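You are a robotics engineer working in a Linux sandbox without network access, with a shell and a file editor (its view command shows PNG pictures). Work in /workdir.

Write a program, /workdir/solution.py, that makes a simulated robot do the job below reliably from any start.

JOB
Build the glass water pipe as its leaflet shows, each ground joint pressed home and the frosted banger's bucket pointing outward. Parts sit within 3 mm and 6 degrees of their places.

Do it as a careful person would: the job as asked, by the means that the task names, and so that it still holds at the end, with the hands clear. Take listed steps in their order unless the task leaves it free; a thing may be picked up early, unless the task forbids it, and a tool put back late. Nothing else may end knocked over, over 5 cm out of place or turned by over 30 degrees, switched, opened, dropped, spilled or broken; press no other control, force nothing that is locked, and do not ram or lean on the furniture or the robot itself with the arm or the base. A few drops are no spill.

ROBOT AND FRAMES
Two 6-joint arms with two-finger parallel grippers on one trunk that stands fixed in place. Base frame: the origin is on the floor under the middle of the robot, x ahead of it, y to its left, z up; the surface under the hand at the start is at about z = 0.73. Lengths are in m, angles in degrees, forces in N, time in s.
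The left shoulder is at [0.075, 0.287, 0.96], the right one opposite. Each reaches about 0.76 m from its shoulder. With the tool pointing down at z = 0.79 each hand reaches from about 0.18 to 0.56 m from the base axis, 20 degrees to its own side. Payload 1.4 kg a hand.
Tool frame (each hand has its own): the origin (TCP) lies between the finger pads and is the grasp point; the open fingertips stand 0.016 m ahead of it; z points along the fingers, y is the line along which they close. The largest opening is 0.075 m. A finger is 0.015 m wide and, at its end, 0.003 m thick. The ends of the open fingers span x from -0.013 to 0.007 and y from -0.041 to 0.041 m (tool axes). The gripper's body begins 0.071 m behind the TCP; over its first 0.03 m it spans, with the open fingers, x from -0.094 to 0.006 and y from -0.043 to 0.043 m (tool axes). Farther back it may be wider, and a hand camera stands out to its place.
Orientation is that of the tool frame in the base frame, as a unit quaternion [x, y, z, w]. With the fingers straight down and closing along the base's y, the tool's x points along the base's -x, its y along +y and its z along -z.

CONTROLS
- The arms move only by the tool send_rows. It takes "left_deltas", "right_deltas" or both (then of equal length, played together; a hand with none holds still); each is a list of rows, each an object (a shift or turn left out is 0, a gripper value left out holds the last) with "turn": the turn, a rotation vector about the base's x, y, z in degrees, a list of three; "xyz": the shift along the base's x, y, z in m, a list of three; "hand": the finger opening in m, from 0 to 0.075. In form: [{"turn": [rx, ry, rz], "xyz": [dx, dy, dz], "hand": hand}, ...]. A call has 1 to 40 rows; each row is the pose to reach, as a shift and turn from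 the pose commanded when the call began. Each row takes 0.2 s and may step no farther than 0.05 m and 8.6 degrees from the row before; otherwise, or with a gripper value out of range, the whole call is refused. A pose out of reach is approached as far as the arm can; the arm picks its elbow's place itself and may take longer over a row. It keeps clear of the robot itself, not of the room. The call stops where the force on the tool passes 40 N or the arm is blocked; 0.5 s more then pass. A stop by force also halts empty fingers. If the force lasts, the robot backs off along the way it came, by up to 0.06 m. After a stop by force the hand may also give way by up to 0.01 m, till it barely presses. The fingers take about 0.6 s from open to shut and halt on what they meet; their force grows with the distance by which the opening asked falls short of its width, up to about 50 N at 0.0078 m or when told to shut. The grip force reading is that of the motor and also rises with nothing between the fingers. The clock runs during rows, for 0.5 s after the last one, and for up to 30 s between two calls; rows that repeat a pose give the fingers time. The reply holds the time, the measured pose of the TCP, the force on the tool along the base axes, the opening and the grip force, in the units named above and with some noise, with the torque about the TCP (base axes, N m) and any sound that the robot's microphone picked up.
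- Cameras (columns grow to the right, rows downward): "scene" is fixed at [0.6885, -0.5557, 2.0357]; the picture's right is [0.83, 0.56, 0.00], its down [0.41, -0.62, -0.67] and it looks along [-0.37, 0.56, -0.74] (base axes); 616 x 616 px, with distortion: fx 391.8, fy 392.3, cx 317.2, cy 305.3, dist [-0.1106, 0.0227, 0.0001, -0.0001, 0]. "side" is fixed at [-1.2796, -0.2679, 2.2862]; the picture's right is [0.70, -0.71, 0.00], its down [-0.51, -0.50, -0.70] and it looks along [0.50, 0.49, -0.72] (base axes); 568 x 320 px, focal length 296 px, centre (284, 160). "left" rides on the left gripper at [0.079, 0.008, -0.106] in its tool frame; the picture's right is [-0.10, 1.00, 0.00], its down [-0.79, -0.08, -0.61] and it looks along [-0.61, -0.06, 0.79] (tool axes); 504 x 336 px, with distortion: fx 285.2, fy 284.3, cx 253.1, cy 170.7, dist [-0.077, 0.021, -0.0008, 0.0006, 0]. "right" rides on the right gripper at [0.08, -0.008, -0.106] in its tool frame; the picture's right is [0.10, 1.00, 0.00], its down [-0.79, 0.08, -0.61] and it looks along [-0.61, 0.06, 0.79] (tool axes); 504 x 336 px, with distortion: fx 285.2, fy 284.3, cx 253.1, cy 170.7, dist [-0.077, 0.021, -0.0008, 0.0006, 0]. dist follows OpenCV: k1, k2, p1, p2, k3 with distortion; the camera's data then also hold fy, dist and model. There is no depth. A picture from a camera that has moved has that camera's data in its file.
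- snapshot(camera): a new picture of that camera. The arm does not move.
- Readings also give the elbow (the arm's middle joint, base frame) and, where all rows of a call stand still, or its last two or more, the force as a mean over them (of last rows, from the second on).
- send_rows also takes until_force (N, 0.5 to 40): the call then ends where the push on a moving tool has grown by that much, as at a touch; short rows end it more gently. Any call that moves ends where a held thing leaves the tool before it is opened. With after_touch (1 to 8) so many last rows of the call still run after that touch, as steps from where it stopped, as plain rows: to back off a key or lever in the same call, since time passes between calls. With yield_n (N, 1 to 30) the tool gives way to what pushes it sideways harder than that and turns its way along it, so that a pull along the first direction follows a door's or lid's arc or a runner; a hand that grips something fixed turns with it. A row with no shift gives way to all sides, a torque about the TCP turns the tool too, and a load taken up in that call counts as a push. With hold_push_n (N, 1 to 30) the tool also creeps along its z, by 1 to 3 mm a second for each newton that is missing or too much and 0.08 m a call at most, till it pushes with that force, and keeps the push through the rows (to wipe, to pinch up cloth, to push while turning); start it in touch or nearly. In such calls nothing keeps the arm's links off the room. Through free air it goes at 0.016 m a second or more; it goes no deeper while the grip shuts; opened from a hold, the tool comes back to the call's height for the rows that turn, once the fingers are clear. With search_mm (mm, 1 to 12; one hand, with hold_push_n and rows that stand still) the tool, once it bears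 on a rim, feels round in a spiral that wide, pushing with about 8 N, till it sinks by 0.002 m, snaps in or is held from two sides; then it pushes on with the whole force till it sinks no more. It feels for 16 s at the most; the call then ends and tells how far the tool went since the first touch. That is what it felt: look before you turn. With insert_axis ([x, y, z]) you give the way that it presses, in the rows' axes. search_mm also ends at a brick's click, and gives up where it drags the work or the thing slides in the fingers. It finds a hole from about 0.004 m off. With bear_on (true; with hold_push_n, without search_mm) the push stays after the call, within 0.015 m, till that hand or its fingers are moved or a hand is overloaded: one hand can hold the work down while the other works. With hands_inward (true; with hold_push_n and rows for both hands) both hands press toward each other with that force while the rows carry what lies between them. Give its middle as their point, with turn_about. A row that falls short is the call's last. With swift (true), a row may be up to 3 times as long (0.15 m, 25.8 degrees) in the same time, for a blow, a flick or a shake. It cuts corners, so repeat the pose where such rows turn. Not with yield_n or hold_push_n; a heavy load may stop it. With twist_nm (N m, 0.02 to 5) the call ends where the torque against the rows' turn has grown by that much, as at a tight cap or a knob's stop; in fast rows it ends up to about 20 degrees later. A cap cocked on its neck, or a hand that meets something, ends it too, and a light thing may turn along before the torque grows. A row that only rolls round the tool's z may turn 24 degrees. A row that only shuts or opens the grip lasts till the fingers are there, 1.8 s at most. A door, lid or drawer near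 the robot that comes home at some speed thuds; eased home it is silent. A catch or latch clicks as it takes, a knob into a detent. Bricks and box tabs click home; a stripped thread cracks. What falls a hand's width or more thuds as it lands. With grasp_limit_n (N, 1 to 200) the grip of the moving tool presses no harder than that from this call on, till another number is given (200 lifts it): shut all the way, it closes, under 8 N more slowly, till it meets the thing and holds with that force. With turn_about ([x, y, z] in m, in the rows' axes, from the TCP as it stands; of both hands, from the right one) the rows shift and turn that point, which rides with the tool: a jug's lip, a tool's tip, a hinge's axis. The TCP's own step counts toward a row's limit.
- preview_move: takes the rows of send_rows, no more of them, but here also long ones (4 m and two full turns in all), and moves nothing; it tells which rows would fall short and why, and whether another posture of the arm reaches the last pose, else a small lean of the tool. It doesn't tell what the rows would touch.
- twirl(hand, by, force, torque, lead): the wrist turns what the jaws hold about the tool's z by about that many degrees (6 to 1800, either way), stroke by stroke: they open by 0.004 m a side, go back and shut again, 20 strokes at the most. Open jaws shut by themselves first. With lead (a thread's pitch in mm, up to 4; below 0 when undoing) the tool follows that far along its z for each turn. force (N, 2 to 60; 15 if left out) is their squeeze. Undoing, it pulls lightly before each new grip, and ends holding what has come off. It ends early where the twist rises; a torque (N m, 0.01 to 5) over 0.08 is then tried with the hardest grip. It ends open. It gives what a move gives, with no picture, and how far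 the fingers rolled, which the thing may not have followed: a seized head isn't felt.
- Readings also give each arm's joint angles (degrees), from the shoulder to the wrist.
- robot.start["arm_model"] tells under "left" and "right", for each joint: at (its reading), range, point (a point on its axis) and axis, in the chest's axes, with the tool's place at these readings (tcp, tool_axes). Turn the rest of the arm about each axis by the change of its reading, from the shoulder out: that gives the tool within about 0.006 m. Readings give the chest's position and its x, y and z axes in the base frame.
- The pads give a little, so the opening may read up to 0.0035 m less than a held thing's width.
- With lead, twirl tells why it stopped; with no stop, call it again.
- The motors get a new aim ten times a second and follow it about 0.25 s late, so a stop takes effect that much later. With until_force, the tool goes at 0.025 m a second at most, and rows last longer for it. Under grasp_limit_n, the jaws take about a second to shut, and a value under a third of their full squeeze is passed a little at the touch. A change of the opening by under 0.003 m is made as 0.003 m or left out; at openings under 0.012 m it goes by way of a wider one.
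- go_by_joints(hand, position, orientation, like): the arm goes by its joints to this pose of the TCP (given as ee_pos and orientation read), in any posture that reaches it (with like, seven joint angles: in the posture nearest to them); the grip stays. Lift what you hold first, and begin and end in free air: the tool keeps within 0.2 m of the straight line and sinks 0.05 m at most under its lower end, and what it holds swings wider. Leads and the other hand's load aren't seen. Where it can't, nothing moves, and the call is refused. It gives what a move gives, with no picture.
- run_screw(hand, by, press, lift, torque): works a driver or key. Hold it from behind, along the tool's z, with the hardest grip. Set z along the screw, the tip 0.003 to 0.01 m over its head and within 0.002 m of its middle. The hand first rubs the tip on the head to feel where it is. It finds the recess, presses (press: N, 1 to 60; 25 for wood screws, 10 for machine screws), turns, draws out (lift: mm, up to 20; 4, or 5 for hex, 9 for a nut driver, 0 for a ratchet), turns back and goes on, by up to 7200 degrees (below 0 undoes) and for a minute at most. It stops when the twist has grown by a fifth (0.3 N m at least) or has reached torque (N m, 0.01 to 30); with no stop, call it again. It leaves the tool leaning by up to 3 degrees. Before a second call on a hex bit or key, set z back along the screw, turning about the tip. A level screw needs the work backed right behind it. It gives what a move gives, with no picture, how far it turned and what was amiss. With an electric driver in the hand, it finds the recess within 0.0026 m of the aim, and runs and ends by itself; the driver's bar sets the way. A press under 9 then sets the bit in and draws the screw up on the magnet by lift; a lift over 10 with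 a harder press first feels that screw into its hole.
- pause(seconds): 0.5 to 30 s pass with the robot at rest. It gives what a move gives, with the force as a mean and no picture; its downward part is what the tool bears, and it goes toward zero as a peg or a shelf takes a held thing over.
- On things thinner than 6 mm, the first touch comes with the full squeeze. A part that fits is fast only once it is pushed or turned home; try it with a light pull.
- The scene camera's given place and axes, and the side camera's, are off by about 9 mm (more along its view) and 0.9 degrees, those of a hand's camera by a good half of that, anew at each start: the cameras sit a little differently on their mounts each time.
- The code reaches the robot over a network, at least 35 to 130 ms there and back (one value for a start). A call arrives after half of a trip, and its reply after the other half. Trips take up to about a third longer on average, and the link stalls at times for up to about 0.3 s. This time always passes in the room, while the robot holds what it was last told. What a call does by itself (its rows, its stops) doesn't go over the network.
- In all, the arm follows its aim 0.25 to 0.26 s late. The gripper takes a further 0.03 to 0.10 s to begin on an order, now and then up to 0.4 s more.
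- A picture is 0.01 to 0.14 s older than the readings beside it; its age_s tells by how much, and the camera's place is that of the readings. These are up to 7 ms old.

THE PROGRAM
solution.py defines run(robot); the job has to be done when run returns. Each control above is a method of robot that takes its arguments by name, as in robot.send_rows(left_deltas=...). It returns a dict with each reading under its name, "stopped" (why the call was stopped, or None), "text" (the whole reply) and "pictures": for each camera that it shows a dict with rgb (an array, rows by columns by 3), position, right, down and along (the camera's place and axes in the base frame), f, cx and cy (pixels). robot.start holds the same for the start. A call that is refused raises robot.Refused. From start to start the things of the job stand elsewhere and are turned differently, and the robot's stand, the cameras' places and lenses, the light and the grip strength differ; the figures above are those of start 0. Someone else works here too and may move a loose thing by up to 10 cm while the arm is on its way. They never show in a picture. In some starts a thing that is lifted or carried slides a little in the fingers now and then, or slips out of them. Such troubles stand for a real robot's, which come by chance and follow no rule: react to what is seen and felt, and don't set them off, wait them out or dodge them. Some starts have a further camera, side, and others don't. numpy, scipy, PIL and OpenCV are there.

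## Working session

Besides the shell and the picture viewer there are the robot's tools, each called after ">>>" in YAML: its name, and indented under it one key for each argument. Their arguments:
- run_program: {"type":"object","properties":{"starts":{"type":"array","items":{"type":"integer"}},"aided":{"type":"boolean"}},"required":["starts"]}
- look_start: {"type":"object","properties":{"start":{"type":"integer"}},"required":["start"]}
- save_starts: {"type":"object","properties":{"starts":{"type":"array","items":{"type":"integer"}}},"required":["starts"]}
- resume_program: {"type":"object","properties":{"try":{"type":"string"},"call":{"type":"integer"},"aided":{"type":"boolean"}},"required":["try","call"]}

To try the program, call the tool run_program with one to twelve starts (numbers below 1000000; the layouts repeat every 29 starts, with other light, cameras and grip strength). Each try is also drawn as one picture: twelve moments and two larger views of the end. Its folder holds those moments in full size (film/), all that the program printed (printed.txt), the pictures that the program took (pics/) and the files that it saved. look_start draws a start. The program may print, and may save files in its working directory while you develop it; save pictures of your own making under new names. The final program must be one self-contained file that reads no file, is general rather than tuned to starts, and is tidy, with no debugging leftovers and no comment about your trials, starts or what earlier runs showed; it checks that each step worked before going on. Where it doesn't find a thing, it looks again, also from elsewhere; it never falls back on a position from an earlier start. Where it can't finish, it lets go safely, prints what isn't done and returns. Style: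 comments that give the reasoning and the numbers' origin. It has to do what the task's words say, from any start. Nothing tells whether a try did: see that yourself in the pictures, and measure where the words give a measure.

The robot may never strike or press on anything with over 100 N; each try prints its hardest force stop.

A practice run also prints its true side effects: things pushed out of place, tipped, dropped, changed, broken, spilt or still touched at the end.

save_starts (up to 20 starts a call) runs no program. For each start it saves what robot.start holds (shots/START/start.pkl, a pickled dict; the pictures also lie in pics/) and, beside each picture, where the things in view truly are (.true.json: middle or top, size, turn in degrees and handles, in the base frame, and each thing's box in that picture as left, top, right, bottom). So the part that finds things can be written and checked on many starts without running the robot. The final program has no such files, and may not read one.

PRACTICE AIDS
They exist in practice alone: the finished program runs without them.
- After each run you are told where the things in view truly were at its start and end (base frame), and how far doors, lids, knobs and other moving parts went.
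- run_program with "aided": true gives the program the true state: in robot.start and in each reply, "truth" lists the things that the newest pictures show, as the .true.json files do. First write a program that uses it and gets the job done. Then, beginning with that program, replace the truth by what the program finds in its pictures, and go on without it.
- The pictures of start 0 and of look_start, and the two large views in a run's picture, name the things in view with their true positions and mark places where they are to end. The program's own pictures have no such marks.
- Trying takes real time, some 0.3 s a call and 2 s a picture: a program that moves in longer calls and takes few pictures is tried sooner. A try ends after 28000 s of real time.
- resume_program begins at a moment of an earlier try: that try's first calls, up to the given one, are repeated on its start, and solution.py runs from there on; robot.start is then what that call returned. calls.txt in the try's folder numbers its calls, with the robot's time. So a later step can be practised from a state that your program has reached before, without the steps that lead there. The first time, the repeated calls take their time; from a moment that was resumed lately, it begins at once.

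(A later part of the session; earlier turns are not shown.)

View /tmp/a.png

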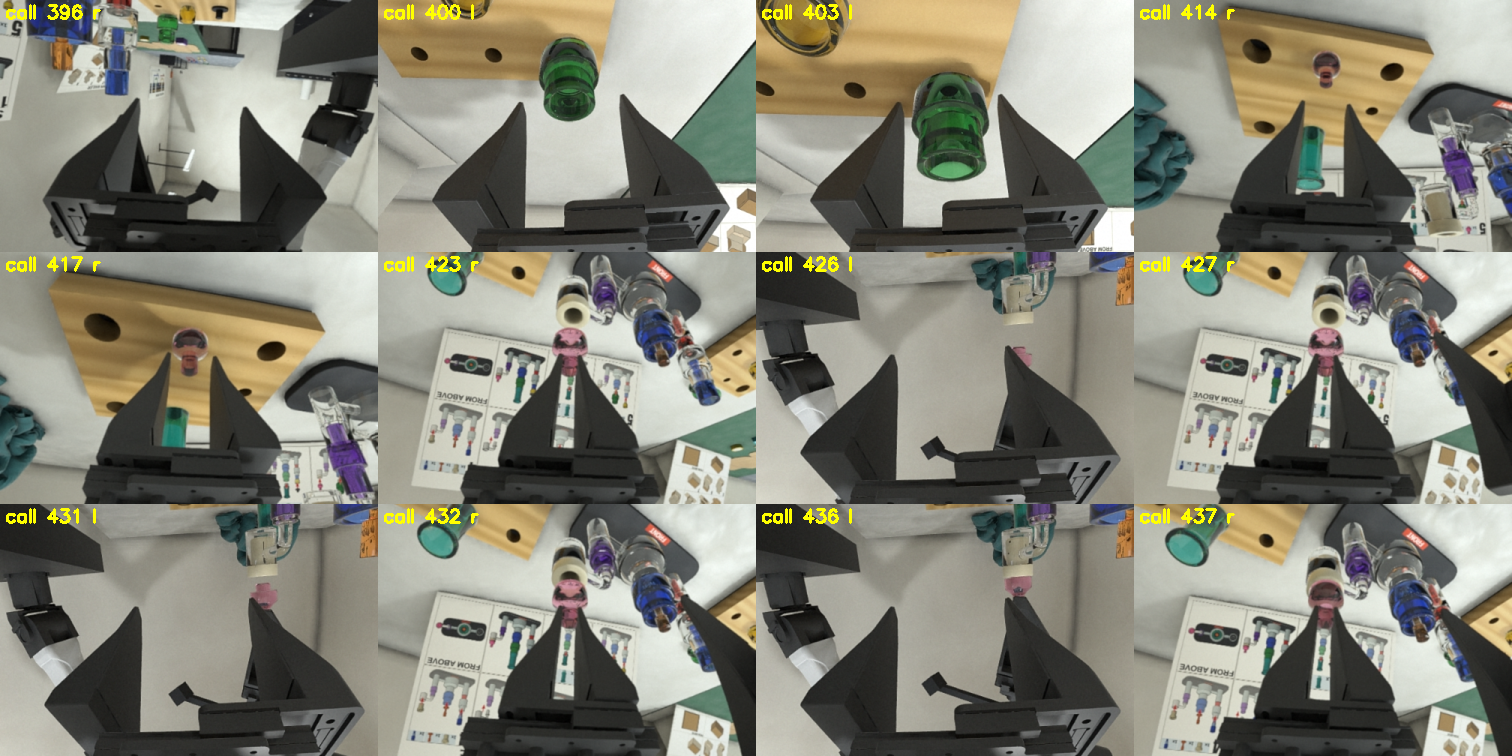

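View /tmp/b.png

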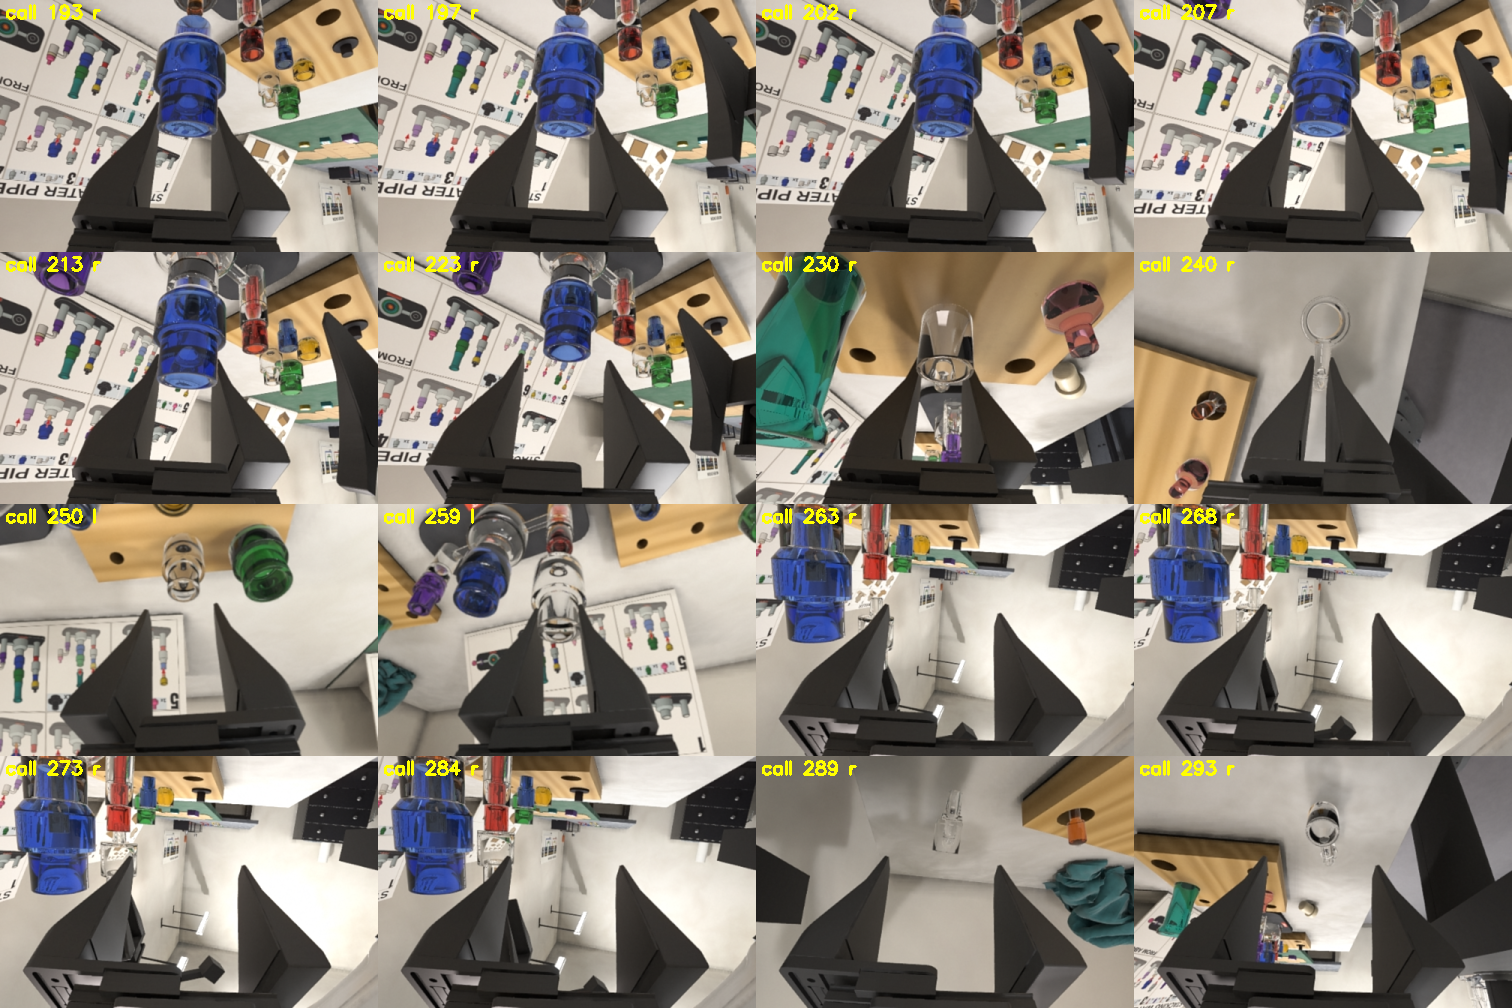

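```bash
cd /workdir && python3 around.py 028_start6020 440 0 12; sed -n 398,416p runs/028_start6020/calls.txt
```

```text
398 556.4 s send_rows
399 560.6 s send_rows
400 560.7 s snapshot
401 561.8 s send_rows
402 563.1 s send_rows
403 563.2 s snapshot
404 564.1 s send_rows
405 566.3 s send_rows
406 567.9 s send_rows
407 570.9 s send_rows
408 573.0 s pause
409 574.8 s send_rows
410 576.3 s send_rows
411 578.5 s send_rows
412 582.9 s send_rows
413 585.3 s send_rows
414 585.4 s snapshot
415 586.6 s send_rows
416 588.1 s send_rows
```

View /tmp/a.png

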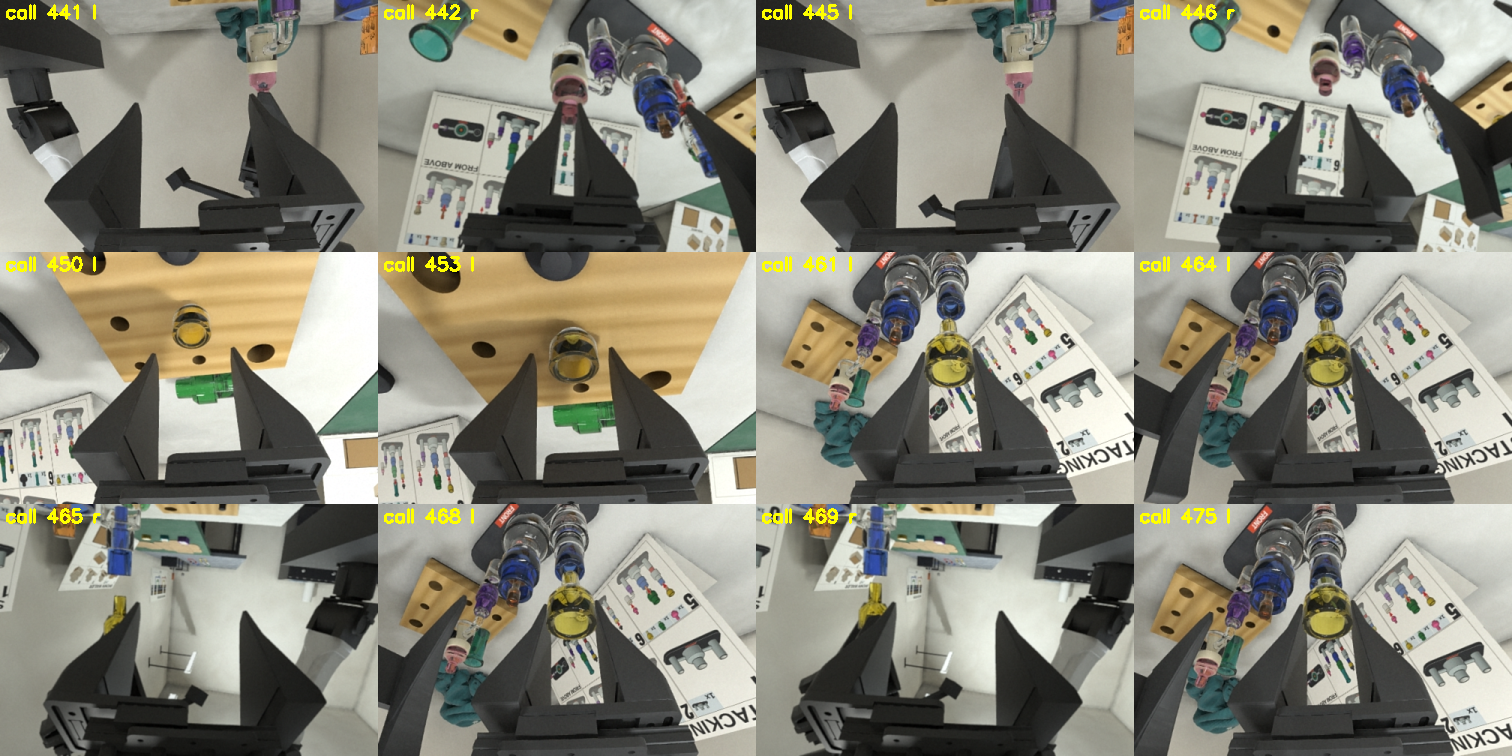

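```bash
cd /workdir && grep -l "" runs/*/log.txt | wc -l; grep -H -i "left the\|slipped\|no longer\|lost" runs/0{1,2}*/log.txt | cut -c1-230 | head -40
```

```text
88
runs/017_start1023/log.txt: 702 1108.7       play l 5 F [-0.6  0.4  0.5] op 0.0 stopped in row 5 (left hand): the held thing left the tool; the commanded pose is now the measured one
runs/017_start1029/log.txt: 484  746.3       play l 5 F [ 1.5  0.7 -0.1] op 0.0 stopped in row 5 (left hand): the held thing left the tool; the commanded pose is now the measured one
runs/017_start1029/log.txt: 525  798.5       play l 13 F [ 1.4 -2.2  0.8] op 0.0 stopped in row 5 (left hand): the held thing left the tool; the commanded pose is now the measured one
runs/018_start1059/log.txt:  67  102.6       play r 20 F [ 0.4  1.4 -1.5] op 0.0 stopped in row 8 (right hand): the held thing left the tool; the commanded pose is now the measured one
runs/018_start1068/log.txt: 136  190.7       play r 5 F [-0.6 -0.6 -0.2] op 0.0 stopped in row 5 (right hand): the held thing left the tool; the commanded pose is now the measured one
runs/018_start1068/log.txt: 238  326.2       play r 21 F [0.  0.5 0. ] op 0.0 stopped in row 1 (right hand): the held thing left the tool; the commanded pose is now the measured one
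runs/018_start1072/log.txt: 596  869.5       play r 5 F [-2.8 -1.  -0.2] op 1.2 stopped in row 5 (right hand): the held thing left the tool; the commanded pose is now the measured one
runs/019_start1110/log.txt: 145  208.7       play r 5 F [ 1.6  0.  -0.3] op 16.3 stopped in row 5 (right hand): the held thing left the tool; the commanded pose is now the measured one
runs/019_start1111/log.txt: 419  557.1       play l 5 F [-1.1 -0.6 -0.8] op 35.7 stopped in row 5 (left hand): the held thing left the tool; the commanded pose is now the measured one
runs/019_start1111/log.txt: 421  562.2       play l 3 F [ 1.1 -0.3  2.3] op 0.0 stopped in row 3 (left hand): the held thing left the tool; the commanded pose is now the measured one
```

```bash
cd /workdir && for f in runs/026*/log.txt runs/022*/log.txt; do grep -A3 "===== .* chamber" $f | grep "plan " | cut -c13-140; done | awk '{print $3,$4,$7,$8,$9,$10,$11,$12,$16,$17,$18,$19}' | sort | uniq -c | sort -rn | head -30
```

```text
      2 left seat grip [0.0 0.0 50.0] w 48+18 yaw 9 pitch 24
      2 left seat grip [0.0 0.0 50.0] w 48+18 yaw 21 pitch 24
      2 left seat grip [0.0 0.0 50.0] w 48+18 yaw -1 pitch 24
      1 right seat grip [0.0 0.0 79.0] w 37+18 yaw 4 pitch 34
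      1 right seat grip [0.0 0.0 79.0] w 37+18 yaw 4 pitch 14
      1 right seat grip [0.0 0.0 79.0] w 37+18 yaw 13 pitch 24
      1 right seat grip [0.0 0.0 79.0] w 37+18 yaw 0 pitch 34
      1 right seat grip [0.0 0.0 79.0] w 37+18 yaw -38 pitch 15
      1 right seat grip [0.0 0.0 79.0] w 37+18 yaw -37 pitch 15
      1 right seat grip [0.0 0.0 79.0] w 37+18 yaw -32 pitch 14
      1 right seat grip [0.0 0.0 50.0] w 48+18 yaw -62 pitch 25
      1 right seat grip [0.0 -0.0 79.0] w 37+18 yaw 7 pitch 14
      1 right seat grip [0.0 -0.0 79.0] w 37+18 yaw 10 pitch 14
      1 right seat grip [0.0 -0.0 79.0] w 37+18 yaw 1 pitch 14
      1 right seat grip [-4.2 0.2 75.9] w 37+18 yaw 6 pitch 44
      1 right seat grip [-4.2 -0.3 75.9] w 37+18 yaw 3 pitch 44
      1 right seat grip [-4.1 -0.9 75.9] w 37+18 yaw 12 pitch 45
      1 right seat grip [-3.4 0.1 76.6] w 37+18 yaw 0 pitch 34
      1 right seat grip [-3.4 -0.7 76.6] w 37+18 yaw 12 pitch 34
      1 right seat grip [-3.4 -0.3 76.6] w 37+18 yaw 5 pitch 34
      1 right seat grip [-3.4 -0.1 76.6] w 37+18 yaw 3 pitch 34
      1 right seat grip [-0.0 0.0 79.0] w 37+18 yaw 9 pitch 35
      1 right seat grip [-0.0 0.0 79.0] w 37+18 yaw 5 pitch 35
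      1 right seat grip [-0.0 0.0 79.0] w 37+18 yaw 12 pitch 35
      1 right seat grip [-0.0 0.0 79.0] w 37+18 yaw 0 pitch 35
      1 right seat grip [-0.0 0.0 79.0] w 37+18 yaw -5 pitch 25
      1 right seat grip [-0.0 -0.0 79.0] w 37+18 yaw -48 pitch 15
      1 left seat grip [0.0 0.0 79.0] w 37+18 yaw 23 pitch 14
      1 left seat grip [0.0 0.0 79.0] w 37+18 yaw 17 pitch 24
      1 left seat grip [0.0 0.0 79.0] w 37+18 yaw 16 pitch 24
```

```bash
cd /workdir && grep -H "PRINT\|stopped" runs/025*/log.txt runs/026*/log.txt | cut -c1-220; cat runs/024_start5018/printed.txt; python3 around.py 024_start5018 219 3 1
```

```text
runs/025_start5018/log.txt: 593  894.7 PRINT round bowl: it is not where it was
runs/025_start5018/log.txt: 603  923.3 PRINT round bowl: it is not where it was
runs/025_start5018/log.txt: 612  947.3 PRINT round bowl: it is not where it was
runs/025_start5018/log.txt: 621  968.4 PRINT round bowl: it is not where it was
runs/025_start5018/log.txt: 630  994.1 PRINT round bowl: it is not where it was
runs/025_start5018/log.txt: 639 1016.9 PRINT round bowl: it is not where it was
runs/025_start5018/log.txt: 640 1019.8 PRINT left ['round bowl', 'bowl lid', 'straight mouthpiece'] clock 1019 cpu 156 real 1336 pics 198
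runs/025_start5047/log.txt: 554  841.7 PRINT round bowl: it is not where it was
runs/025_start5047/log.txt: 564  869.8 PRINT round bowl: it is not where it was
runs/025_start5047/log.txt: 573  895.0 PRINT round bowl: it is not where it was
runs/025_start5047/log.txt: 582  920.2 PRINT round bowl: it is not where it was
runs/025_start5047/log.txt: 591  944.6 PRINT round bowl: it is not where it was
runs/025_start5047/log.txt: 600  968.3 PRINT round bowl: it is not where it was
runs/025_start5047/log.txt: 601  971.3 PRINT left ['round bowl', 'bowl lid', 'straight mouthpiece'] clock 971 cpu 137 real 1290 pics 192
runs/026_start1505/log.txt: 692  983.5 PRINT left [] clock 983 cpu 104 real 1534 pics 220
runs/026_start5018/log.txt: 761 1093.1 PRINT left [] clock 1093 cpu 132 real 1642 pics 239
runs/026_start5040/log.txt: 668  911.8 PRINT left [] clock 911 cpu 97 real 1377 pics 211
runs/026_start5041/log.txt: 592  824.0 PRINT left [] clock 824 cpu 92 real 1281 pics 193
runs/026_start5042/log.txt:  99  143.4 PRINT long downstem: something is in the hand's way
runs/026_start5042/log.txt: 707 1004.6 PRINT left [] clock 1004 cpu 110 real 1475 pics 222
runs/026_start5045/log.txt: 668  981.1 PRINT left [] clock 981 cpu 100 real 1428 pics 210
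runs/026_start5047/log.txt: 130  209.9 PRINT long downstem: the arm was stopped
runs/026_start5047/log.txt: 761 1132.7 PRINT left [] clock 1132 cpu 120 real 1618 pics 238
runs/026_start5051/log.txt: 774 1057.1 PRINT left [] clock 1057 cpu 135 real 1646 pics 251
runs/026_start5053/log.txt: 674  945.8 PRINT left [] clock 945 cpu 102 real 1393 pics 212
runs/026_start5060/log.txt: 602  849.2 PRINT left [] clock 849 cpu 100 real 1394 pics 197
runs/026_start5061/log.txt: 700  982.3 PRINT left [] clock 982 cpu 102 real 1530 pics 222
runs/026_start5076/log.txt: 750 1041.3 PRINT left [] clock 1041 cpu 115 real 1561 pics 236
blue chamber: the arm was stopped on its way
round bowl: it is not where it was
round bowl: it is not where it was
round bowl: it is not where it was
round bowl: it is not where it was
round bowl: it is not where it was
round bowl: it is not where it was
Not done: round bowl, bowl lid, straight mouthpiece
```

View /tmp/a.png

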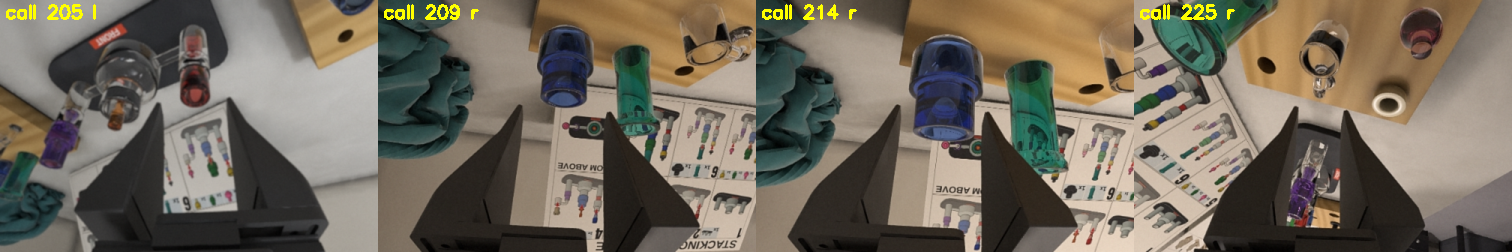

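```bash
cd /workdir && awk '/===== blue chamber/{p=1} /===== frosted/{p=0} p' runs/026_start5040/log.txt | cut -c1-190; python3 - <<'E'
import pickle
r=pickle.load(open('/workdir/runs/026_start5040/rec.pkl','rb'))
print(type(r),len(r)); e=r[140] if isinstance(r,list) else None
print({k:(type(v).__name__ if not isinstance(v,(str,int,float)) else v) for k,v in e.items()})
E
cat devrec.py | head -60
```

```text
 188  254.8 ===== blue chamber on right rack
 188  254.8   plan 2.2s right seat merit 4.86 grip [-0.0 -0.0 79.0] w 37+18 tilt 0->0 pick yaw -48 pitch 15 put yaw 29 pitch 14
 188  254.8   take blue chamber
 192  265.1     look r 0.1s ag 0.94 err/right rack[0.1 0.2 0.1] tilt true 0 est 0.0
 195  267.5     look r 0.1s ag 0.95 err/right rack[0.2 0.4 0.0] tilt true 0 est 0.1
 199  272.1       play r 5 F [ 1.2 -0.2 -0. ] op 36.5 
 200  273.7   present blue chamber
 202  278.5     look r 0.2s ag 0.91 err/base[0.5 -0.1 0.2] tilt true 1 est 1.7 left [-4.4 -3.6 54.5] pag 0.95 inhand [11.5 -0.0 37.8]
 204  283.9   enter blue chamber
 206  283.9     look l+r 0.3s ag 0.89 err/base[0.5 -0.2 -0.2] tilt true 1 est 1.6 left [-4.4 -3.6 54.9] pag 0.92 inhand [11.4 0.0 37.8]
 211  286.8     look l+r 0.3s ag 0.85 err/base[-0.5 -0.0 0.3] tilt true 1 est 0.2 left [-0.5 0.2 46.0] pag 0.90 inhand [11.5 0.0 37.7]
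 216  289.7     look l+r 0.3s ag 0.88 err/base[0.0 -0.1 0.2] tilt true 0 est 0.1 left [0.0 -1.0 29.5] pag 0.91 inhand [11.6 0.0 37.7]
 223  295.6     look l+r 0.3s ag 0.93 err/base[0.1 -0.1 0.0] tilt true 0 est 0.4 left [1.0 0.4 9.6] pag 0.90 inhand [11.6 0.1 37.5]
 223  295.6   press_home blue chamber
 225  299.0       play r 5 F [1.6 1.3 4.1] op 36.5 
 226  301.4       play r 9 F [-2.4 -1.4  5.4] op 36.5 
 227  303.7       play r 9 F [-0.5  0.   9.6] op 36.5 
 228  306.1       play r 9 F [-2.5 -1.3 13.8] op 36.5 heard: snap
 233  311.3     look l+r 0.3s ag 0.93 err/base[0.2 0.1 -0.1] tilt true 0 est 0.3 left [0.0 -0.0 0.4] pag 0.92
<class 'dict'> 4
# ---- development recorder (not part of the final program)
import pickle,time,zlib
REC=[]
def snapshot_state(world):
    return dict(version=2,arms={s:dict(errors=a.errors.copy(),read=a.read.copy(),opening=a.opening) for s,a in world.arms.items()},
        bodies={n:(None if b.parent is None else b.parent.name,None if b.local is None else b.local.copy(),b.missed) for n,b in world.bodies.items()})
class Spy:
    def __init__(s,robot): s._r=robot;s.start=robot.start;s.Refused=robot.Refused;s.truth={};s.see(robot.start);s.n=0;s.world=None;s.hands=None;s.tag='';s.clock=0
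    def see(s,r):
        if r.get('truth') is not None: s.last_truth=r['truth']
        for t in r.get('truth') or []:
            n=t['name']
            s.truth[n]=t
    def __getattr__(s,name):
        f=getattr(s._r,name)
        def g(**k):
            before=None if s.world is None else snapshot_state(s.world)
            r=f(**k);s.see(r);s.n+=1;s.clock=r.get('clock',s.clock)
            e=dict(n=s.n,call=name,args=k,tag=s.tag,before=before,r={a:b for a,b in r.items() if a not in('pictures',)})
            if r.get('pictures'): e['pics']={c:{a:(b if a!='rgb' else cv2.imencode('.png',b)[1].tobytes()) for a,b in p.items()} for c,p in r['pictures'].items()}
            if s.hands is not None: e['aim']={a.name:np.array(p) for a,p in s.hands.aim.items()}
            REC.append(e);return r
        return g
    def save(s):
        st={a:b for a,b in s.start.items() if a!='pictures'}
        pics={c:{a:(b if a!='rgb' else cv2.imencode('.png',b)[1].tobytes()) for a,b in p.items()} for c,p in s.start.get('pictures',{}).items() if c in('left','right')}
        pickle.dump(dict(start=st,pics=pics,rec=REC,end=None if s.world is None else snapshot_state(s.world)),open('rec.pkl','wb'))
def brief(r):
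    keys=('stops so','clock','left_','right_','chest','head','left joints','right joints','hardest press')
    return ' | '.join(l for l in r['text'].split('\n') if not l.startswith(keys))Traceback (most recent call last):
  File "<stdin>", line 4, in <module>
AttributeError: 'NoneType' object has no attribute 'items'
```

```bash
cd /workdir && python3 - <<'E'
import glob,re,numpy as np,collections
D=collections.defaultdict(list)
for f in sorted(glob.glob('runs/02[26]*/log.txt')):
    L=open(f).read().split('\n');part=None;seq=[]
    def flush():
        if len(seq)>1:
            a=np.array(seq);D[part].append((np.linalg.norm(a[-1]-a[0]),np.abs(np.diff(a,axis=0)).max(),f[5:18],grip))
    for l in L:
        m=re.search(r'===== (.*) on',l)
        if m: flush();part=m.group(1);seq=[]
        m=re.search(r'plan .* grip \[(.*?)\]',l)
        if m: flush();seq=[];grip=m.group(1)
        m=re.search(r'inhand \[(.*?)\]',l)
        if m: seq.append([float(x) for x in m.group(1).split()])
    flush()
for p,v in D.items():
    v.sort(reverse=True);print('%-20s n=%d median %.1f'%(p,len(v),np.median([x[0] for x in v])),' '.join('%.1f(%s)'%(x[0],x[2][-4:]) for x in v[:4]))
E
grep -n "def grips" -A42 src/55_plan.py | head -80
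```

```text
first diffuser       n=25 median 1.0 2.2(5076) 1.8(1480) 1.7(1505) 1.6(5051)
reclaim catcher      n=30 median 0.4 6.4(5040) 1.6(5045) 0.9(5018) 0.9(1479)
long downstem        n=37 median 0.7 2.6(1507) 2.0(5018) 1.8(5047) 1.4(5042)
blue chamber         n=24 median 0.4 1.1(5045) 1.0(5053) 0.8(1484) 0.8(5061)
frosted banger       n=24 median 0.7 1.7(1501) 1.6(1492) 1.4(1480) 1.4(1490)
small ash catcher    n=24 median 0.4 1.3(5018) 1.1(1501) 0.9(1492) 0.8(5051)
second diffuser      n=24 median 1.5 3.4(1480) 3.3(1505) 3.0(5051) 2.7(1494)
banger liner         n=24 median 0.7 1.8(1494) 1.8(1480) 1.6(5040) 1.5(5061)
short downstem       n=28 median 0.7 7.3(1490) 3.5(1484) 2.6(5051) 1.8(5076)
green chamber        n=24 median 0.3 1.1(1505) 0.9(1505) 0.8(5047) 0.8(1502)
bubble cap           n=24 median 1.1 2.9(5018) 2.4(5047) 2.0(1480) 1.6(5076)
round bowl           n=28 median 0.6 15.5(1480) 12.7(5040) 1.2(1502) 1.2(5041)
bowl lid             n=24 median 0.7 1.8(5041) 1.7(5061) 1.6(1493) 1.5(5053)
straight mouthpiece  n=24 median 0.9 16.7(5047) 2.6(1492) 2.1(1505) 1.9(1480)
```

```bash
cd /workdir && sed -n 1,358p src/55_plan.py
```

```text
# ----------------------------------------------------------------------------- planning

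BACK_OFF = 0.05      # along the fingers, which takes their tips clear of any part
SPARE = 0.018        # by which the fingers open wider than the part
LEAST_SPARE = 0.007  # the same where it lies close to something; the aim is good to 2 mm a side
LIFT = 0.045         # takes any part out of its hole in the rack
FIRM_PUSH = 22       # N; nearly twice what a ground joint takes to snap home
GOOD_ENOUGH = 3.2    # merit of a move that needs no search for a regrasp; the best have about 4.7
PARK = {side: frame((0.29, 0.43 * side, 1.02), tool_axes(0.0, 25 * DEG)) for side in (1, -1)}


class Grips:
    """The ways to hold a part: tool poses in its frame, with width, worth and the push that each may give.

    The fingers close across one of its cylinders, pitched by any angle to the cylinder's axis. A grip on a mere
    rim, or on what goes into the socket, only serves to turn the part over, and may give no push."""

    def __init__(self, part):
        poses, widths, worths, pushes = [], [], [], []
        for solid in part.solids:
            for z0, z1, r0, slope in zip(solid.z0, solid.z1, solid.r0, solid.slope):
                in_socket = solid is part.solids[0] and z0 < (SEATS[part.name][2] - 0.1) * MM
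                rim = z1 - z0 < 5 * MM
                if abs(slope) > 0.05 or z1 - z0 < (3.4 if part.round else 9) * MM or in_socket and not part.round:
                    continue
                height, depth, pitch, spin = combinations(
                    np.linspace(z0 + 2 * MM, z1 - 2 * MM, 1 if rim else 4), np.array([0, 6, 11]) * MM,
                    np.arange(-175, 180, 10) * DEG, [0.0] if part.round else np.arange(24) * 15 * DEG)
                tools = frame(np.outer(height, UP), tool_axes(spin, pitch)) @ frame(np.outer(-depth, UP))
                contact = self.contact(tools, z0, z1)
                width, tools = 2 * max(r0, r0 + slope * (z1 - z0)), solid.pose @ tools
                good = contact > min(4 * MM, 0.9 * (z1 - z0))
                # No wider piece of the part may come between the fingers, even 2 mm off the aim.
                for miss in (-2 * MM, 2 * MM):
                    points = hand_points(shifted(tools[good], miss * solid.pose[:3, 2]), width + 1 * MM)
                    room = clearance_from(part.solids, frame(), points.reshape(-1, 3), 0.045)
                    good[good] = (room.reshape(points.shape[:2]) > HAND_RADII).all(1)
                # Held far beside its foot, a part aims badly. A push there pries, and from about 1 N m on tips the base.
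                lever = length(carry(solid.pose, np.outer(height[good], UP))[:, :2])
                poses += [tools[good]]
                widths += [np.full(good.sum(), width)]
                worths += [np.minimum(contact[good] / (14 * MM), 1) - 15 * depth[good] - 750 * lever ** 2]
                pushes += [np.minimum(0.75 / np.maximum(lever, 1e-3), 0 if rim or in_socket else 30)]
        self.poses, self.widths, self.worths, self.pushes = map(np.concatenate, (poses, widths, worths, pushes))

    @staticmethod
    def contact(tools, z0, z1):
        """Length of the cylinder's axis that lies on the pads, 2 mm inside the fingers' edges."""
        x, _, z = np.moveaxis(carry(inverse(tools), np.outer(np.linspace(z0, z1, 24), UP)), -1, 0) / MM
        at, far, _ = np.array(FINGER_SECTIONS[::-1]).T
        return ((abs(z - 0.5) < 12.5) & (x < 6) & (x > np.interp(z, at, far) + 2)).mean(1) * (z1 - z0)


def resting(part, axes):
    """The part's pose with these axes in which it touches a level top and has its middle over the origin."""
    return frame(np.r_[-(axes @ part.middle)[:2], -(part.skin @ axes[2]).min()], axes)


def rest_poses(part):
    """How a part can rest on a level top, the steadiest way first."""
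    normals = -ConvexHull(part.skin).equations[:, :3]
    if part.round:
        outline = np.c_[np.hypot(*part.skin[:, :2].T), part.skin[:, 2]]
        flat = -ConvexHull(np.r_[outline, outline * (-1, 1)]).equations
        normals = np.c_[abs(flat[:, 0]), 0 * flat[:, 0], flat[:, 1]]
    heights = (((part.skin.mean(0) if part.round else part.middle) - part.skin) @ normals.T).max(0)
    kept = []
    for k in np.argsort(heights):
        near = angle_between(normals, normals[k]) < 25 * DEG
        if heights[k] < heights[near].min() + 1 * MM and all(angle_between(normals[k], n) > 12 * DEG for n in kept):
            kept.append(normals[k])
    return np.array([resting(part, swing(normal, UP)) for normal in kept])


def backed_off(pose, by=BACK_OFF):
    return shifted(pose, -by * pose[..., :3, 2])


class Move:
    """Taking a part with a grip (the tool's pose in its frame) and bringing it to the pose goal."""

    def __init__(self, merit, arm, grip, width, spare, push, goal, to_seat):
        self.merit, self.arm, self.grip, self.width, self.spare, self.push = merit, arm, grip, width, spare, push
        self.goal, self.to_seat = goal, to_seat


class Planner:
    """Finds grips, viewpoints and ways for the arms that keep clear of everything known."""

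    def __init__(self, world):
        self.world, self.random = world, np.random.default_rng(0)
        self.grips = {name: Grips(world.bodies[name]) for name in SEATS}
        self.failed = []  # tool poses at which something went wrong; others are tried first

    def room(self, arm, poses, opening, ignore=(), close=(), sweep=(0,)):
        """Clearance of the arm and its load at each tool pose, with the other arm shifted by each of sweep. The
        fingertips may come 6 mm nearer to the table and to the bodies in close, since a touch there is harmless."""
        world = self.world
        _, joints, axes = arm.placed(arm.reading_at(poses))
        forearm = np.stack([joints[:, 3] + share * (joints[:, 2] - joints[:, 3]) for share in (0, 0.25, 0.5)]
                           + [joints[:, 4] + share * WRIST_MOTOR * arm.side * axes[:, 4] for share in (0.55, 0.92)], 1)
        loads = [body for body in world.known_bodies() if body.parent is arm and body not in ignore]
        points = np.concatenate([hand_points(poses, opening), forearm]
                                + [carry(poses @ body.local, body.skin) for body in loads], 1)
        radii, leeway = np.zeros((2, points.shape[1]))
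        radii[:len(HAND_RADII) + 5] = np.r_[HAND_RADII, [0.05] * 5]
        leeway[np.flatnonzero(HAND_POINTS[:, 2] > -0.02)] = 6 * MM
        room, flat = points[..., 2] - TABLE_Z + leeway, points.reshape(-1, 3)
        # The leaflet and the robot are known less well than the glass, so they get a wider berth.
        things = [(body.solids, body.pose, leeway if body in close else -0.01 if body.solids is LEAFLET else 0)
                  for body in world.known_bodies() if body not in ignore and body not in loads]
        things += [(PLATFORM, frame(), -0.005)]
        if world.bench is not None:
            things += [(CORNER, world.bench, 0)]
            room = np.minimum(room, BENCH_HALF_WIDTH - abs(points[..., 1] - world.bench[1, 3]))
        things += [(solids, shifted(pose, by), -0.015) for solids, pose in world.arms[-arm.side].whole() for by in sweep]
        for solids, pose, allowance in things:
            room = np.minimum(room, clearance_from(solids, pose, flat, 0.1).reshape(room.shape) + allowance)
        return (room - radii).min(1)

    def merit(self, arm, poses, widths, lift, part, close, spare):
        """How good each tool pose is for closing on the part or letting it go; -inf where it will not do.
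        Room counts up to 12 mm and the joints' margin up to 12 degrees, as the arm's errors stay well within those.
        Fingers that close level, and a wrist near the middle of its range, are preferred."""
        merit = np.full(len(poses), -np.inf)
        index = np.flatnonzero((abs(poses[:, 2, 1]) < 0.3) & (poses[:, 2, 2] < 0.1))
        poses, widths = poses[index], widths[index]
        q = arm.reading_at(np.array([poses, shifted(poses, lift * UP), backed_off(poses)]))
        q, margin = q[0], joint_margin(q).min(0)
        room = np.where(margin > 4 * DEG, 1.0, -1.0)
        for tools, opening in ((poses, widths + spare), (poses, widths), (backed_off(poses), widths + spare)):
            left = np.flatnonzero(room > 2 * MM)
            for batch in (left[first:first + 300] for first in range(0, len(left), 300)):
                room[batch] = np.minimum(room[batch], self.room(arm, tools[batch], opening[batch], [part], close, ()))
        ease = np.minimum(room / (12 * MM), 1) + np.minimum(margin / (12 * DEG), 1)
        strain = abs(poses[:, 2, 1]) + 0.1 * abs(q[:, 5]) + 0.1 * abs(q[:, 4] - np.pi / 2)
        for failed in self.failed:
            strain += 0.7 * (abs((poses - failed) * (1, 1, 1, 10)).max((1, 2)) < 0.35)
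        merit[index] = np.where(room > 2 * MM, ease - strain, -np.inf)
        return merit

    def rate(self, arm, part, poses, grips, widths, lift, close=(), spare=SPARE):
        """Merit of each grip (columns) on the part at each pose (rows), and the poses spun about its axis to suit."""
        poses = poses[:, None]
        if part.round:
            axis = poses[..., :3, 2]
            tilted = turn(np.multiply.outer(angle_between(axis, UP), (0, 1, 0)))
            poses = (upright(poses[..., :3, 3], heading(axis)) @ frame(axes=tilted)
                     @ upright((0, 0, 0), np.arange(24) * 15 * DEG))
        tools = poses[:, None] @ grips[:, None]
        widths = np.broadcast_to(widths[:, None], tools.shape[:3]).ravel()
        merit = self.merit(arm, tools.reshape(-1, 4, 4), widths, lift, part, close, spare).reshape(tools.shape[:3])
        return merit.max(2), poses[np.arange(len(poses))[:, None], merit.argmax(2)]

    def rate_seat(self, arm, part, grips, widths):
        """Like rate, at the part's seat. A low pitch lets the camera see the joint and spares the soft wrist.
        The banger can also be stood in its socket with its bucket turned aside, at the cost of another move."""
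        spins = np.zeros(1) if part.round else np.r_[-120:-29:15, 0, 30:121:15] * DEG
        merit, poses = self.rate(arm, part, self.world.seat(part) @ upright((0, 0, 0), spins), grips, widths,
                                 CLEAR_HEIGHTS[part.name] + 0.02, [self.world.bodies[SEATS[part.name][0]]])
        pitch = angle_between(grips[:, :3, 2], -UP) * np.where(grips[:, 2, 0] < 0, 1, -1.5)
        merit -= 0.8 * abs(pitch - 12 * DEG) + 1.5 * (spins != 0)[:, None]
        return merit.max(0), poses[merit.argmax(0), np.arange(len(grips))]

    def rate_pick(self, arm, part, grips, widths, spare):
        supports = [self.world.base, *self.world.racks.values(), part.parent]
        merit, poses = self.rate(arm, part, part.pose[None], grips, widths, LIFT, supports, spare)
        return merit[0], poses[0]

    def rests(self, part):
        """How the part can be left on the table: in each steady rest and, on a wide foot, so nearly upright
        that it will right itself. The banger is also stood up, to be caught by its bucket."""
        rests, lean = rest_poses(part), self.steadiness(part, frame()) - 12 * DEG
        rests = [rest[:3, :3] for k, rest in enumerate(rests) if abs(rest[2, 2]) < 0.9
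                 and (k == 0 or (self.steadiness(part, rest) > 10 * DEG if part.round else k == 1))]
        return rests + [np.eye(3), turn((0, lean, 0))] * bool(lean > 8 * DEG or not part.round)

    def places(self, part, axes):
        """Poses on the table, which begins 0.26 m before the kit's middle, for a part that is tilted
        like these axes, with 25 mm to spare for rolling."""
        count = 30 if axes[2, 2] > 0.9 else 200
        spots = self.world.bench[:3, 3] + self.random.uniform((-0.18, -0.42, 0), (0.06, 0.42, 0), (4 * count, 3))
        poses = upright(spots, self.random.uniform(-np.pi, np.pi, len(spots))) @ resting(part, axes)
        points = carry(poses, part.skin)
        room = np.min([clearance_from(body.solids, body.pose, points.reshape(-1, 3)).reshape(points.shape[:2]).min(1)
                       for body in self.world.known_bodies() if body is not part], 0)
        return poses[room > 0.025][:count]

    @staticmethod
    def steadiness(part, rest):
        """The angle by which a part at rest has to tip lengthwise before it falls."""
        x, _, z = carry(rest, part.skin).T
        foot = x[z < 0.5 * MM] - x.mean()
        return np.arctan2(min(foot.max(), -foot.min()), z.mean())

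    def spread_out(self, grips, merit, count):
        """So many grips that will do: the best of each direction, and others at random if those are too few."""
        chosen, usable = [], np.argsort(-merit)[:(merit > -np.inf).sum()]
        for k in usable:
            if len(chosen) < count and all(abs(grips[k, :3, :3] - grips[j, :3, :3]).max() > 0.1 for j in chosen):
                chosen.append(k)
        return np.array(chosen + list(self.random.permutation(np.setdiff1d(usable, chosen))), int)[:count]

    def move(self, merit, arm, part, k, spare, start, goal, to_seat):
        """The move with the part's grip k, which was rated with the part spun to start and to goal."""
        grips, spin = self.grips[part.name], inverse(part.pose) @ start
        return Move(merit, arm, spin @ grips.poses[k], grips.widths[k], spare, grips.pushes[k], goal @ inverse(spin), to_seat)

    def seat_worths(self, part):
        """For each arm: what each grip is worth for seating the part, and the part's pose then. A grip that cannot
        press a joint home costs a second one, in which nothing else matters as much."""
        grips, worths = self.grips[part.name], {}
        cost = 0 if part.name in DROP_IN else 6 if self.world.in_socket(part) else 0.4
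        for arm in self.world.arms.values():
            merit, poses = self.rate_seat(arm, part, grips.poses, grips.widths)
            merit[grips.pushes == 0] = -np.inf
            lags = lag_per_newton(*arm.placed(arm.reading_at(poses @ grips.poses))[1:], poses[:, None, :3, 3])
            push = np.minimum(grips.pushes, MOST_LAG / abs(lags).max(1))
            worths[arm] = merit + grips.worths - cost * np.maximum(1 - push / FIRM_PUSH, 0), poses
        return worths

    def stopovers(self, part, worths):
        """The places on the table from which the part is best taken to its seat, with that move's merit.
        Where there is no such move, it is still some gain if the part gets nearer to upright, or else
        just into the open and crosswise to the arm, where the wrist can pitch farthest to raise it."""
        grips, chosen = self.grips[part.name], []
        for places in (self.places(part, axes) for axes in self.rests(part)):
            gain = places[:, 2, 2] - part.pose[2, 2]
            onward = np.where(gain > 0.3, gain - 3, 0.5 * abs(places[:, 1, 2]) - 4.4)
            for arm, (worth, _) in worths.items():
                few = self.spread_out(grips.poses, worth, 20 if part.round else 60)
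                if len(few):
                    merit = self.rate(arm, part, places, grips.poses[few], grips.widths[few], LIFT)[0]
                    onward = np.maximum(onward, (merit + worth[few]).max(1))
            best = np.argsort(-onward)[:50]
            chosen.append((places[best], onward[best]))
        return map(np.concatenate, zip(*chosen))

    def next_move(self, part, spare, earlier):
        """The pick and the put-down that bring the part to its seat, or else to a place on the table
        from where a new grip will: a lying part is first turned so that it points at the arm. Each of the
        earlier moves with it counts against another stopover, as a part seldom stays just as it was left."""
        grips, worths, moves = self.grips[part.name], self.seat_worths(part), []
        for arm, (worth, goals) in worths.items():
            fit = np.flatnonzero(worth > -np.inf)
            if len(fit):
                merit, starts = self.rate_pick(arm, part, grips.poses[fit], grips.widths[fit], spare)
                best = (merit + worth[fit]).argmax()
                k = fit[best]
                moves.append(self.move(merit[best] + worth[k], arm, part, k, spare, starts[best], goals[k], True))
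        if not self.world.in_socket(part) and all(move.merit < GOOD_ENOUGH for move in moves):
            places, onward = self.stopovers(part, worths)
            for arm in worths:
                picks, starts = self.rate_pick(arm, part, grips.poses, grips.widths, spare)
                few = self.spread_out(grips.poses, picks + grips.worths, 25 if part.round else 60)
                if len(few):
                    merit, goals = self.rate(arm, part, places, grips.poses[few], grips.widths[few], LIFT)
                    # The worse of the two moves counts most, and a regrasp has to gain something.
                    first = merit + (picks + grips.worths)[few] - 0.8
                    merit = 0.8 * np.minimum(first, onward[:, None]) + 0.1 * (first + onward[:, None]) - 0.5 - 0.3 * earlier
                    place, k = np.unravel_index(merit.argmax(), merit.shape)
                    moves.append(self.move(merit.max(), arm, part, few[k], spare, starts[few[k]], goals[place, k], False))
        return max((move for move in moves if move.merit > -5), default=None, key=lambda move: move.merit)

    def put_down(self, part):
        """The best pose on the table for the part as it sits in the hand now: at worst, tilted as it is."""
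        arm, (places, onward) = part.parent, self.stopovers(part, self.seat_worths(part))
        places = np.concatenate([places] + [self.places(part, axes) for axes in self.rests(part) + [part.pose[:3, :3]]])
        onward = np.r_[np.maximum(onward, 0), np.zeros(len(places) - len(onward))]
        merit, goals = self.rate(arm, part, places, inverse(part.local)[None], np.array([arm.opening]), LIFT)
        return goals[(merit[:, 0] + onward).argmax(), 0]

    def stroke(self, part):
        """For a loose part that no grip fits: a level stroke of the shut fingers through its middle that pushes it
        toward more room, and rather toward the robot. Gives the arm and the tool's first and last pose, or None."""
        world, points, strokes = self.world, carry(part.pose, part.skin), []
        low, high = points[:, 2].min(), points[:, 2].max()
        way, behind, share, yaw, pitch = combinations(np.arange(16) * np.pi / 8, (0.4, 0.7, 1), (0.3, 0.6, 0.85),
                                                      np.arange(-80, 81, 40) * DEG, (0, 25 * DEG))
        ways = np.c_[np.cos(way), np.sin(way), 0 * way]
        others = [body for body in world.known_bodies() if body is not part and carry(body.pose, body.skin)[:, 2].max() > low + 5 * MM]
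        ahead = points + np.multiply.outer((0.01, 0.025, 0.045), ways)[:, :, None]
        room = np.min([clearance_from(body.solids, body.pose, ahead.reshape(-1, 3), 0.04) for body in others], 0)
        room = room.reshape(ahead.shape[:3]).min(2)
        gain = np.where(room.min(0) > -2 * MM, room[2] / 0.02 - share, -np.inf) + np.sign(world.bench[0, 3] - 0.08 - part.centre[0]) * ways[:, 0]
        for arm in world.arms.values():
            tips = np.c_[np.tile(part.centre[:2], (len(way), 1)), low + share * (high - low)]
            middles = backed_off(frame(tips, tool_axes(heading(part.centre - SHOULDER[arm.side]) + yaw, pitch)), 0.015)
            first, last = shifted(middles, -ways * (behind * part.radius + 0.01)[:, None]), shifted(middles, 0.015 * ways)
            merit, supports = gain.copy(), [world.base, *world.racks.values()]
            for poses, ignore in ((first, ()), (backed_off(first), ()), (middles, [part]), (last, [part]), (backed_off(last), [part])):
                left = np.flatnonzero((merit > -np.inf) & (joint_margin(arm.reading_at(poses)) > 4 * DEG))
                clear = left[self.room(arm, poses[left], 0.0, ignore, supports) > 3 * MM]
                merit[np.setdiff1d(np.arange(len(merit)), clear)] = -np.inf
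            strokes.append((merit.max(), arm, first[merit.argmax()], last[merit.argmax()]))
        best = max(strokes, key=lambda stroke: stroke[0])
        return best[1:] if best[0] > -np.inf else None

    def viewpoint(self, arm, target, distance, unlike=(), ignore=(), sweep=(0,)):
        """A tool pose whose camera sees the target from about this distance, clear of the fingers
        in the picture and, as far as can be, square to the directions in unlike."""
        yaw, pitch, far, side = combinations(np.arange(-120, 121, 15), np.arange(-25, 70, 13), (1, 1.25, 1.55), (-0.35, 0, 0.35))
        tools = frame(axes=tool_axes(heading(target - SHOULDER[arm.side]) + yaw * DEG, pitch * DEG))
        cameras = tools @ arm.mount
        sights = (cameras[:, :3, :3] @ unit(np.c_[side, 0 * side - 0.24, 0 * side + 1])[..., None])[..., 0]
        tools = shifted(tools, target - sights * (far * distance)[:, None] - cameras[:, :3, 3])
        q = arm.reading_at(tools)
        # The hand stays above any part that may be lying about unseen.
        keep = (joint_margin(q) > 6 * DEG) & (hand_points(tools, arm.opening)[..., 2].min(1) > TABLE_Z + 0.07)
        tools, sights, q, far, side = tools[keep], sights[keep], q[keep], far[keep], side[keep]
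        if not len(tools):
            return None
        room = self.room(arm, tools, arm.opening, sweep=sweep)
        hidden = np.zeros(len(tools))
        for offset in np.r_[np.eye(3), -np.eye(3)] * 0.012:
            hidden += np.any([first_hit([solid], pose, target + offset, -sights) < far * distance
                              for owner, solid, pose in self.world.screens(arm) if owner is not arm and owner not in ignore], 0)
        merit = np.minimum(room / 0.04, 1) - 0.3 * hidden - (far - 1) - 0.2 * abs(side) - 0.05 * length(q - arm.q)
        for other in unlike:
            merit += 2 * length(np.cross(sights, unit(other))) / len(unlike)
        merit[room < 0.02] = -np.inf
        return tools[merit.argmax()] if merit.max() > -np.inf else None

    def route(self, arm, goal, least):
        """Joint angles along a clear way to a goal with at least this room, and the room at each; None if there is none.
        The way is the cheapest through a few raised poses, whose legs are checked only as they are needed."""
        ends = np.array([arm.pose, goal])
        raised = [shifted(ends, height * UP + back * unit((SHOULDER[arm.side] - ends[:, :3, 3]) * (1, 1, 0)))
                  for height, back in ((0.03, 0), (0.07, 0), (0.13, 0), (0.06, 0.07), (0.14, 0.1), (0, 0.08))]
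        q = arm.reading_at(np.concatenate([ends, backed_off(ends), PARK[arm.side][None]] + raised))
        q = np.r_[q, q[:2].mean(0) + self.random.normal(size=(12, 6)) * (0.2, 0.3, 0.3, 0.3, 0.2, 0.2)]
        poses = arm.placed(q)[0]
        room = self.room(arm, poses, arm.opening)
        if room[1] < least or joint_margin(q[1]) < 0.5 * DEG:
            return None
        floor = min(0.012, room[0] - 2 * MM, room[1] - 2 * MM)
        keep = np.r_[True, True, (joint_margin(q[2:]) > 3 * DEG) & (room[2:] > floor)]
        q, poses = q[keep], poses[keep]
        cost = length(poses[:, None, :3, 3] - poses[:, :3, 3]) + 0.1 * length(q[:, None] - q) + 0.02
        legs = {}
        while True:
            total, previous = dijkstra(cost, indices=0, return_predecessors=True)
            if np.isinf(total[1]):
                return None
            stops = [1]
            while stops[0]:
                stops.insert(0, previous[stops[0]])
            pairs = list(zip(stops, stops[1:]))
            if all(pair in legs for pair in pairs):
                return [legs[pair] for pair in pairs]
            for a, b in set(pairs) - set(legs):
                along = np.linspace(q[a], q[b], 3 + int(cost[a, b] / 0.012))
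                room = self.room(arm, arm.placed(along)[0], arm.opening)
                legs[a, b] = along, room
                crowding = (np.maximum(1 - room / 0.035, 0) ** 2).mean()
                cost[a, b] = cost[a, b] * (1 + 25 * crowding) if room.min() >= floor else np.inf
```

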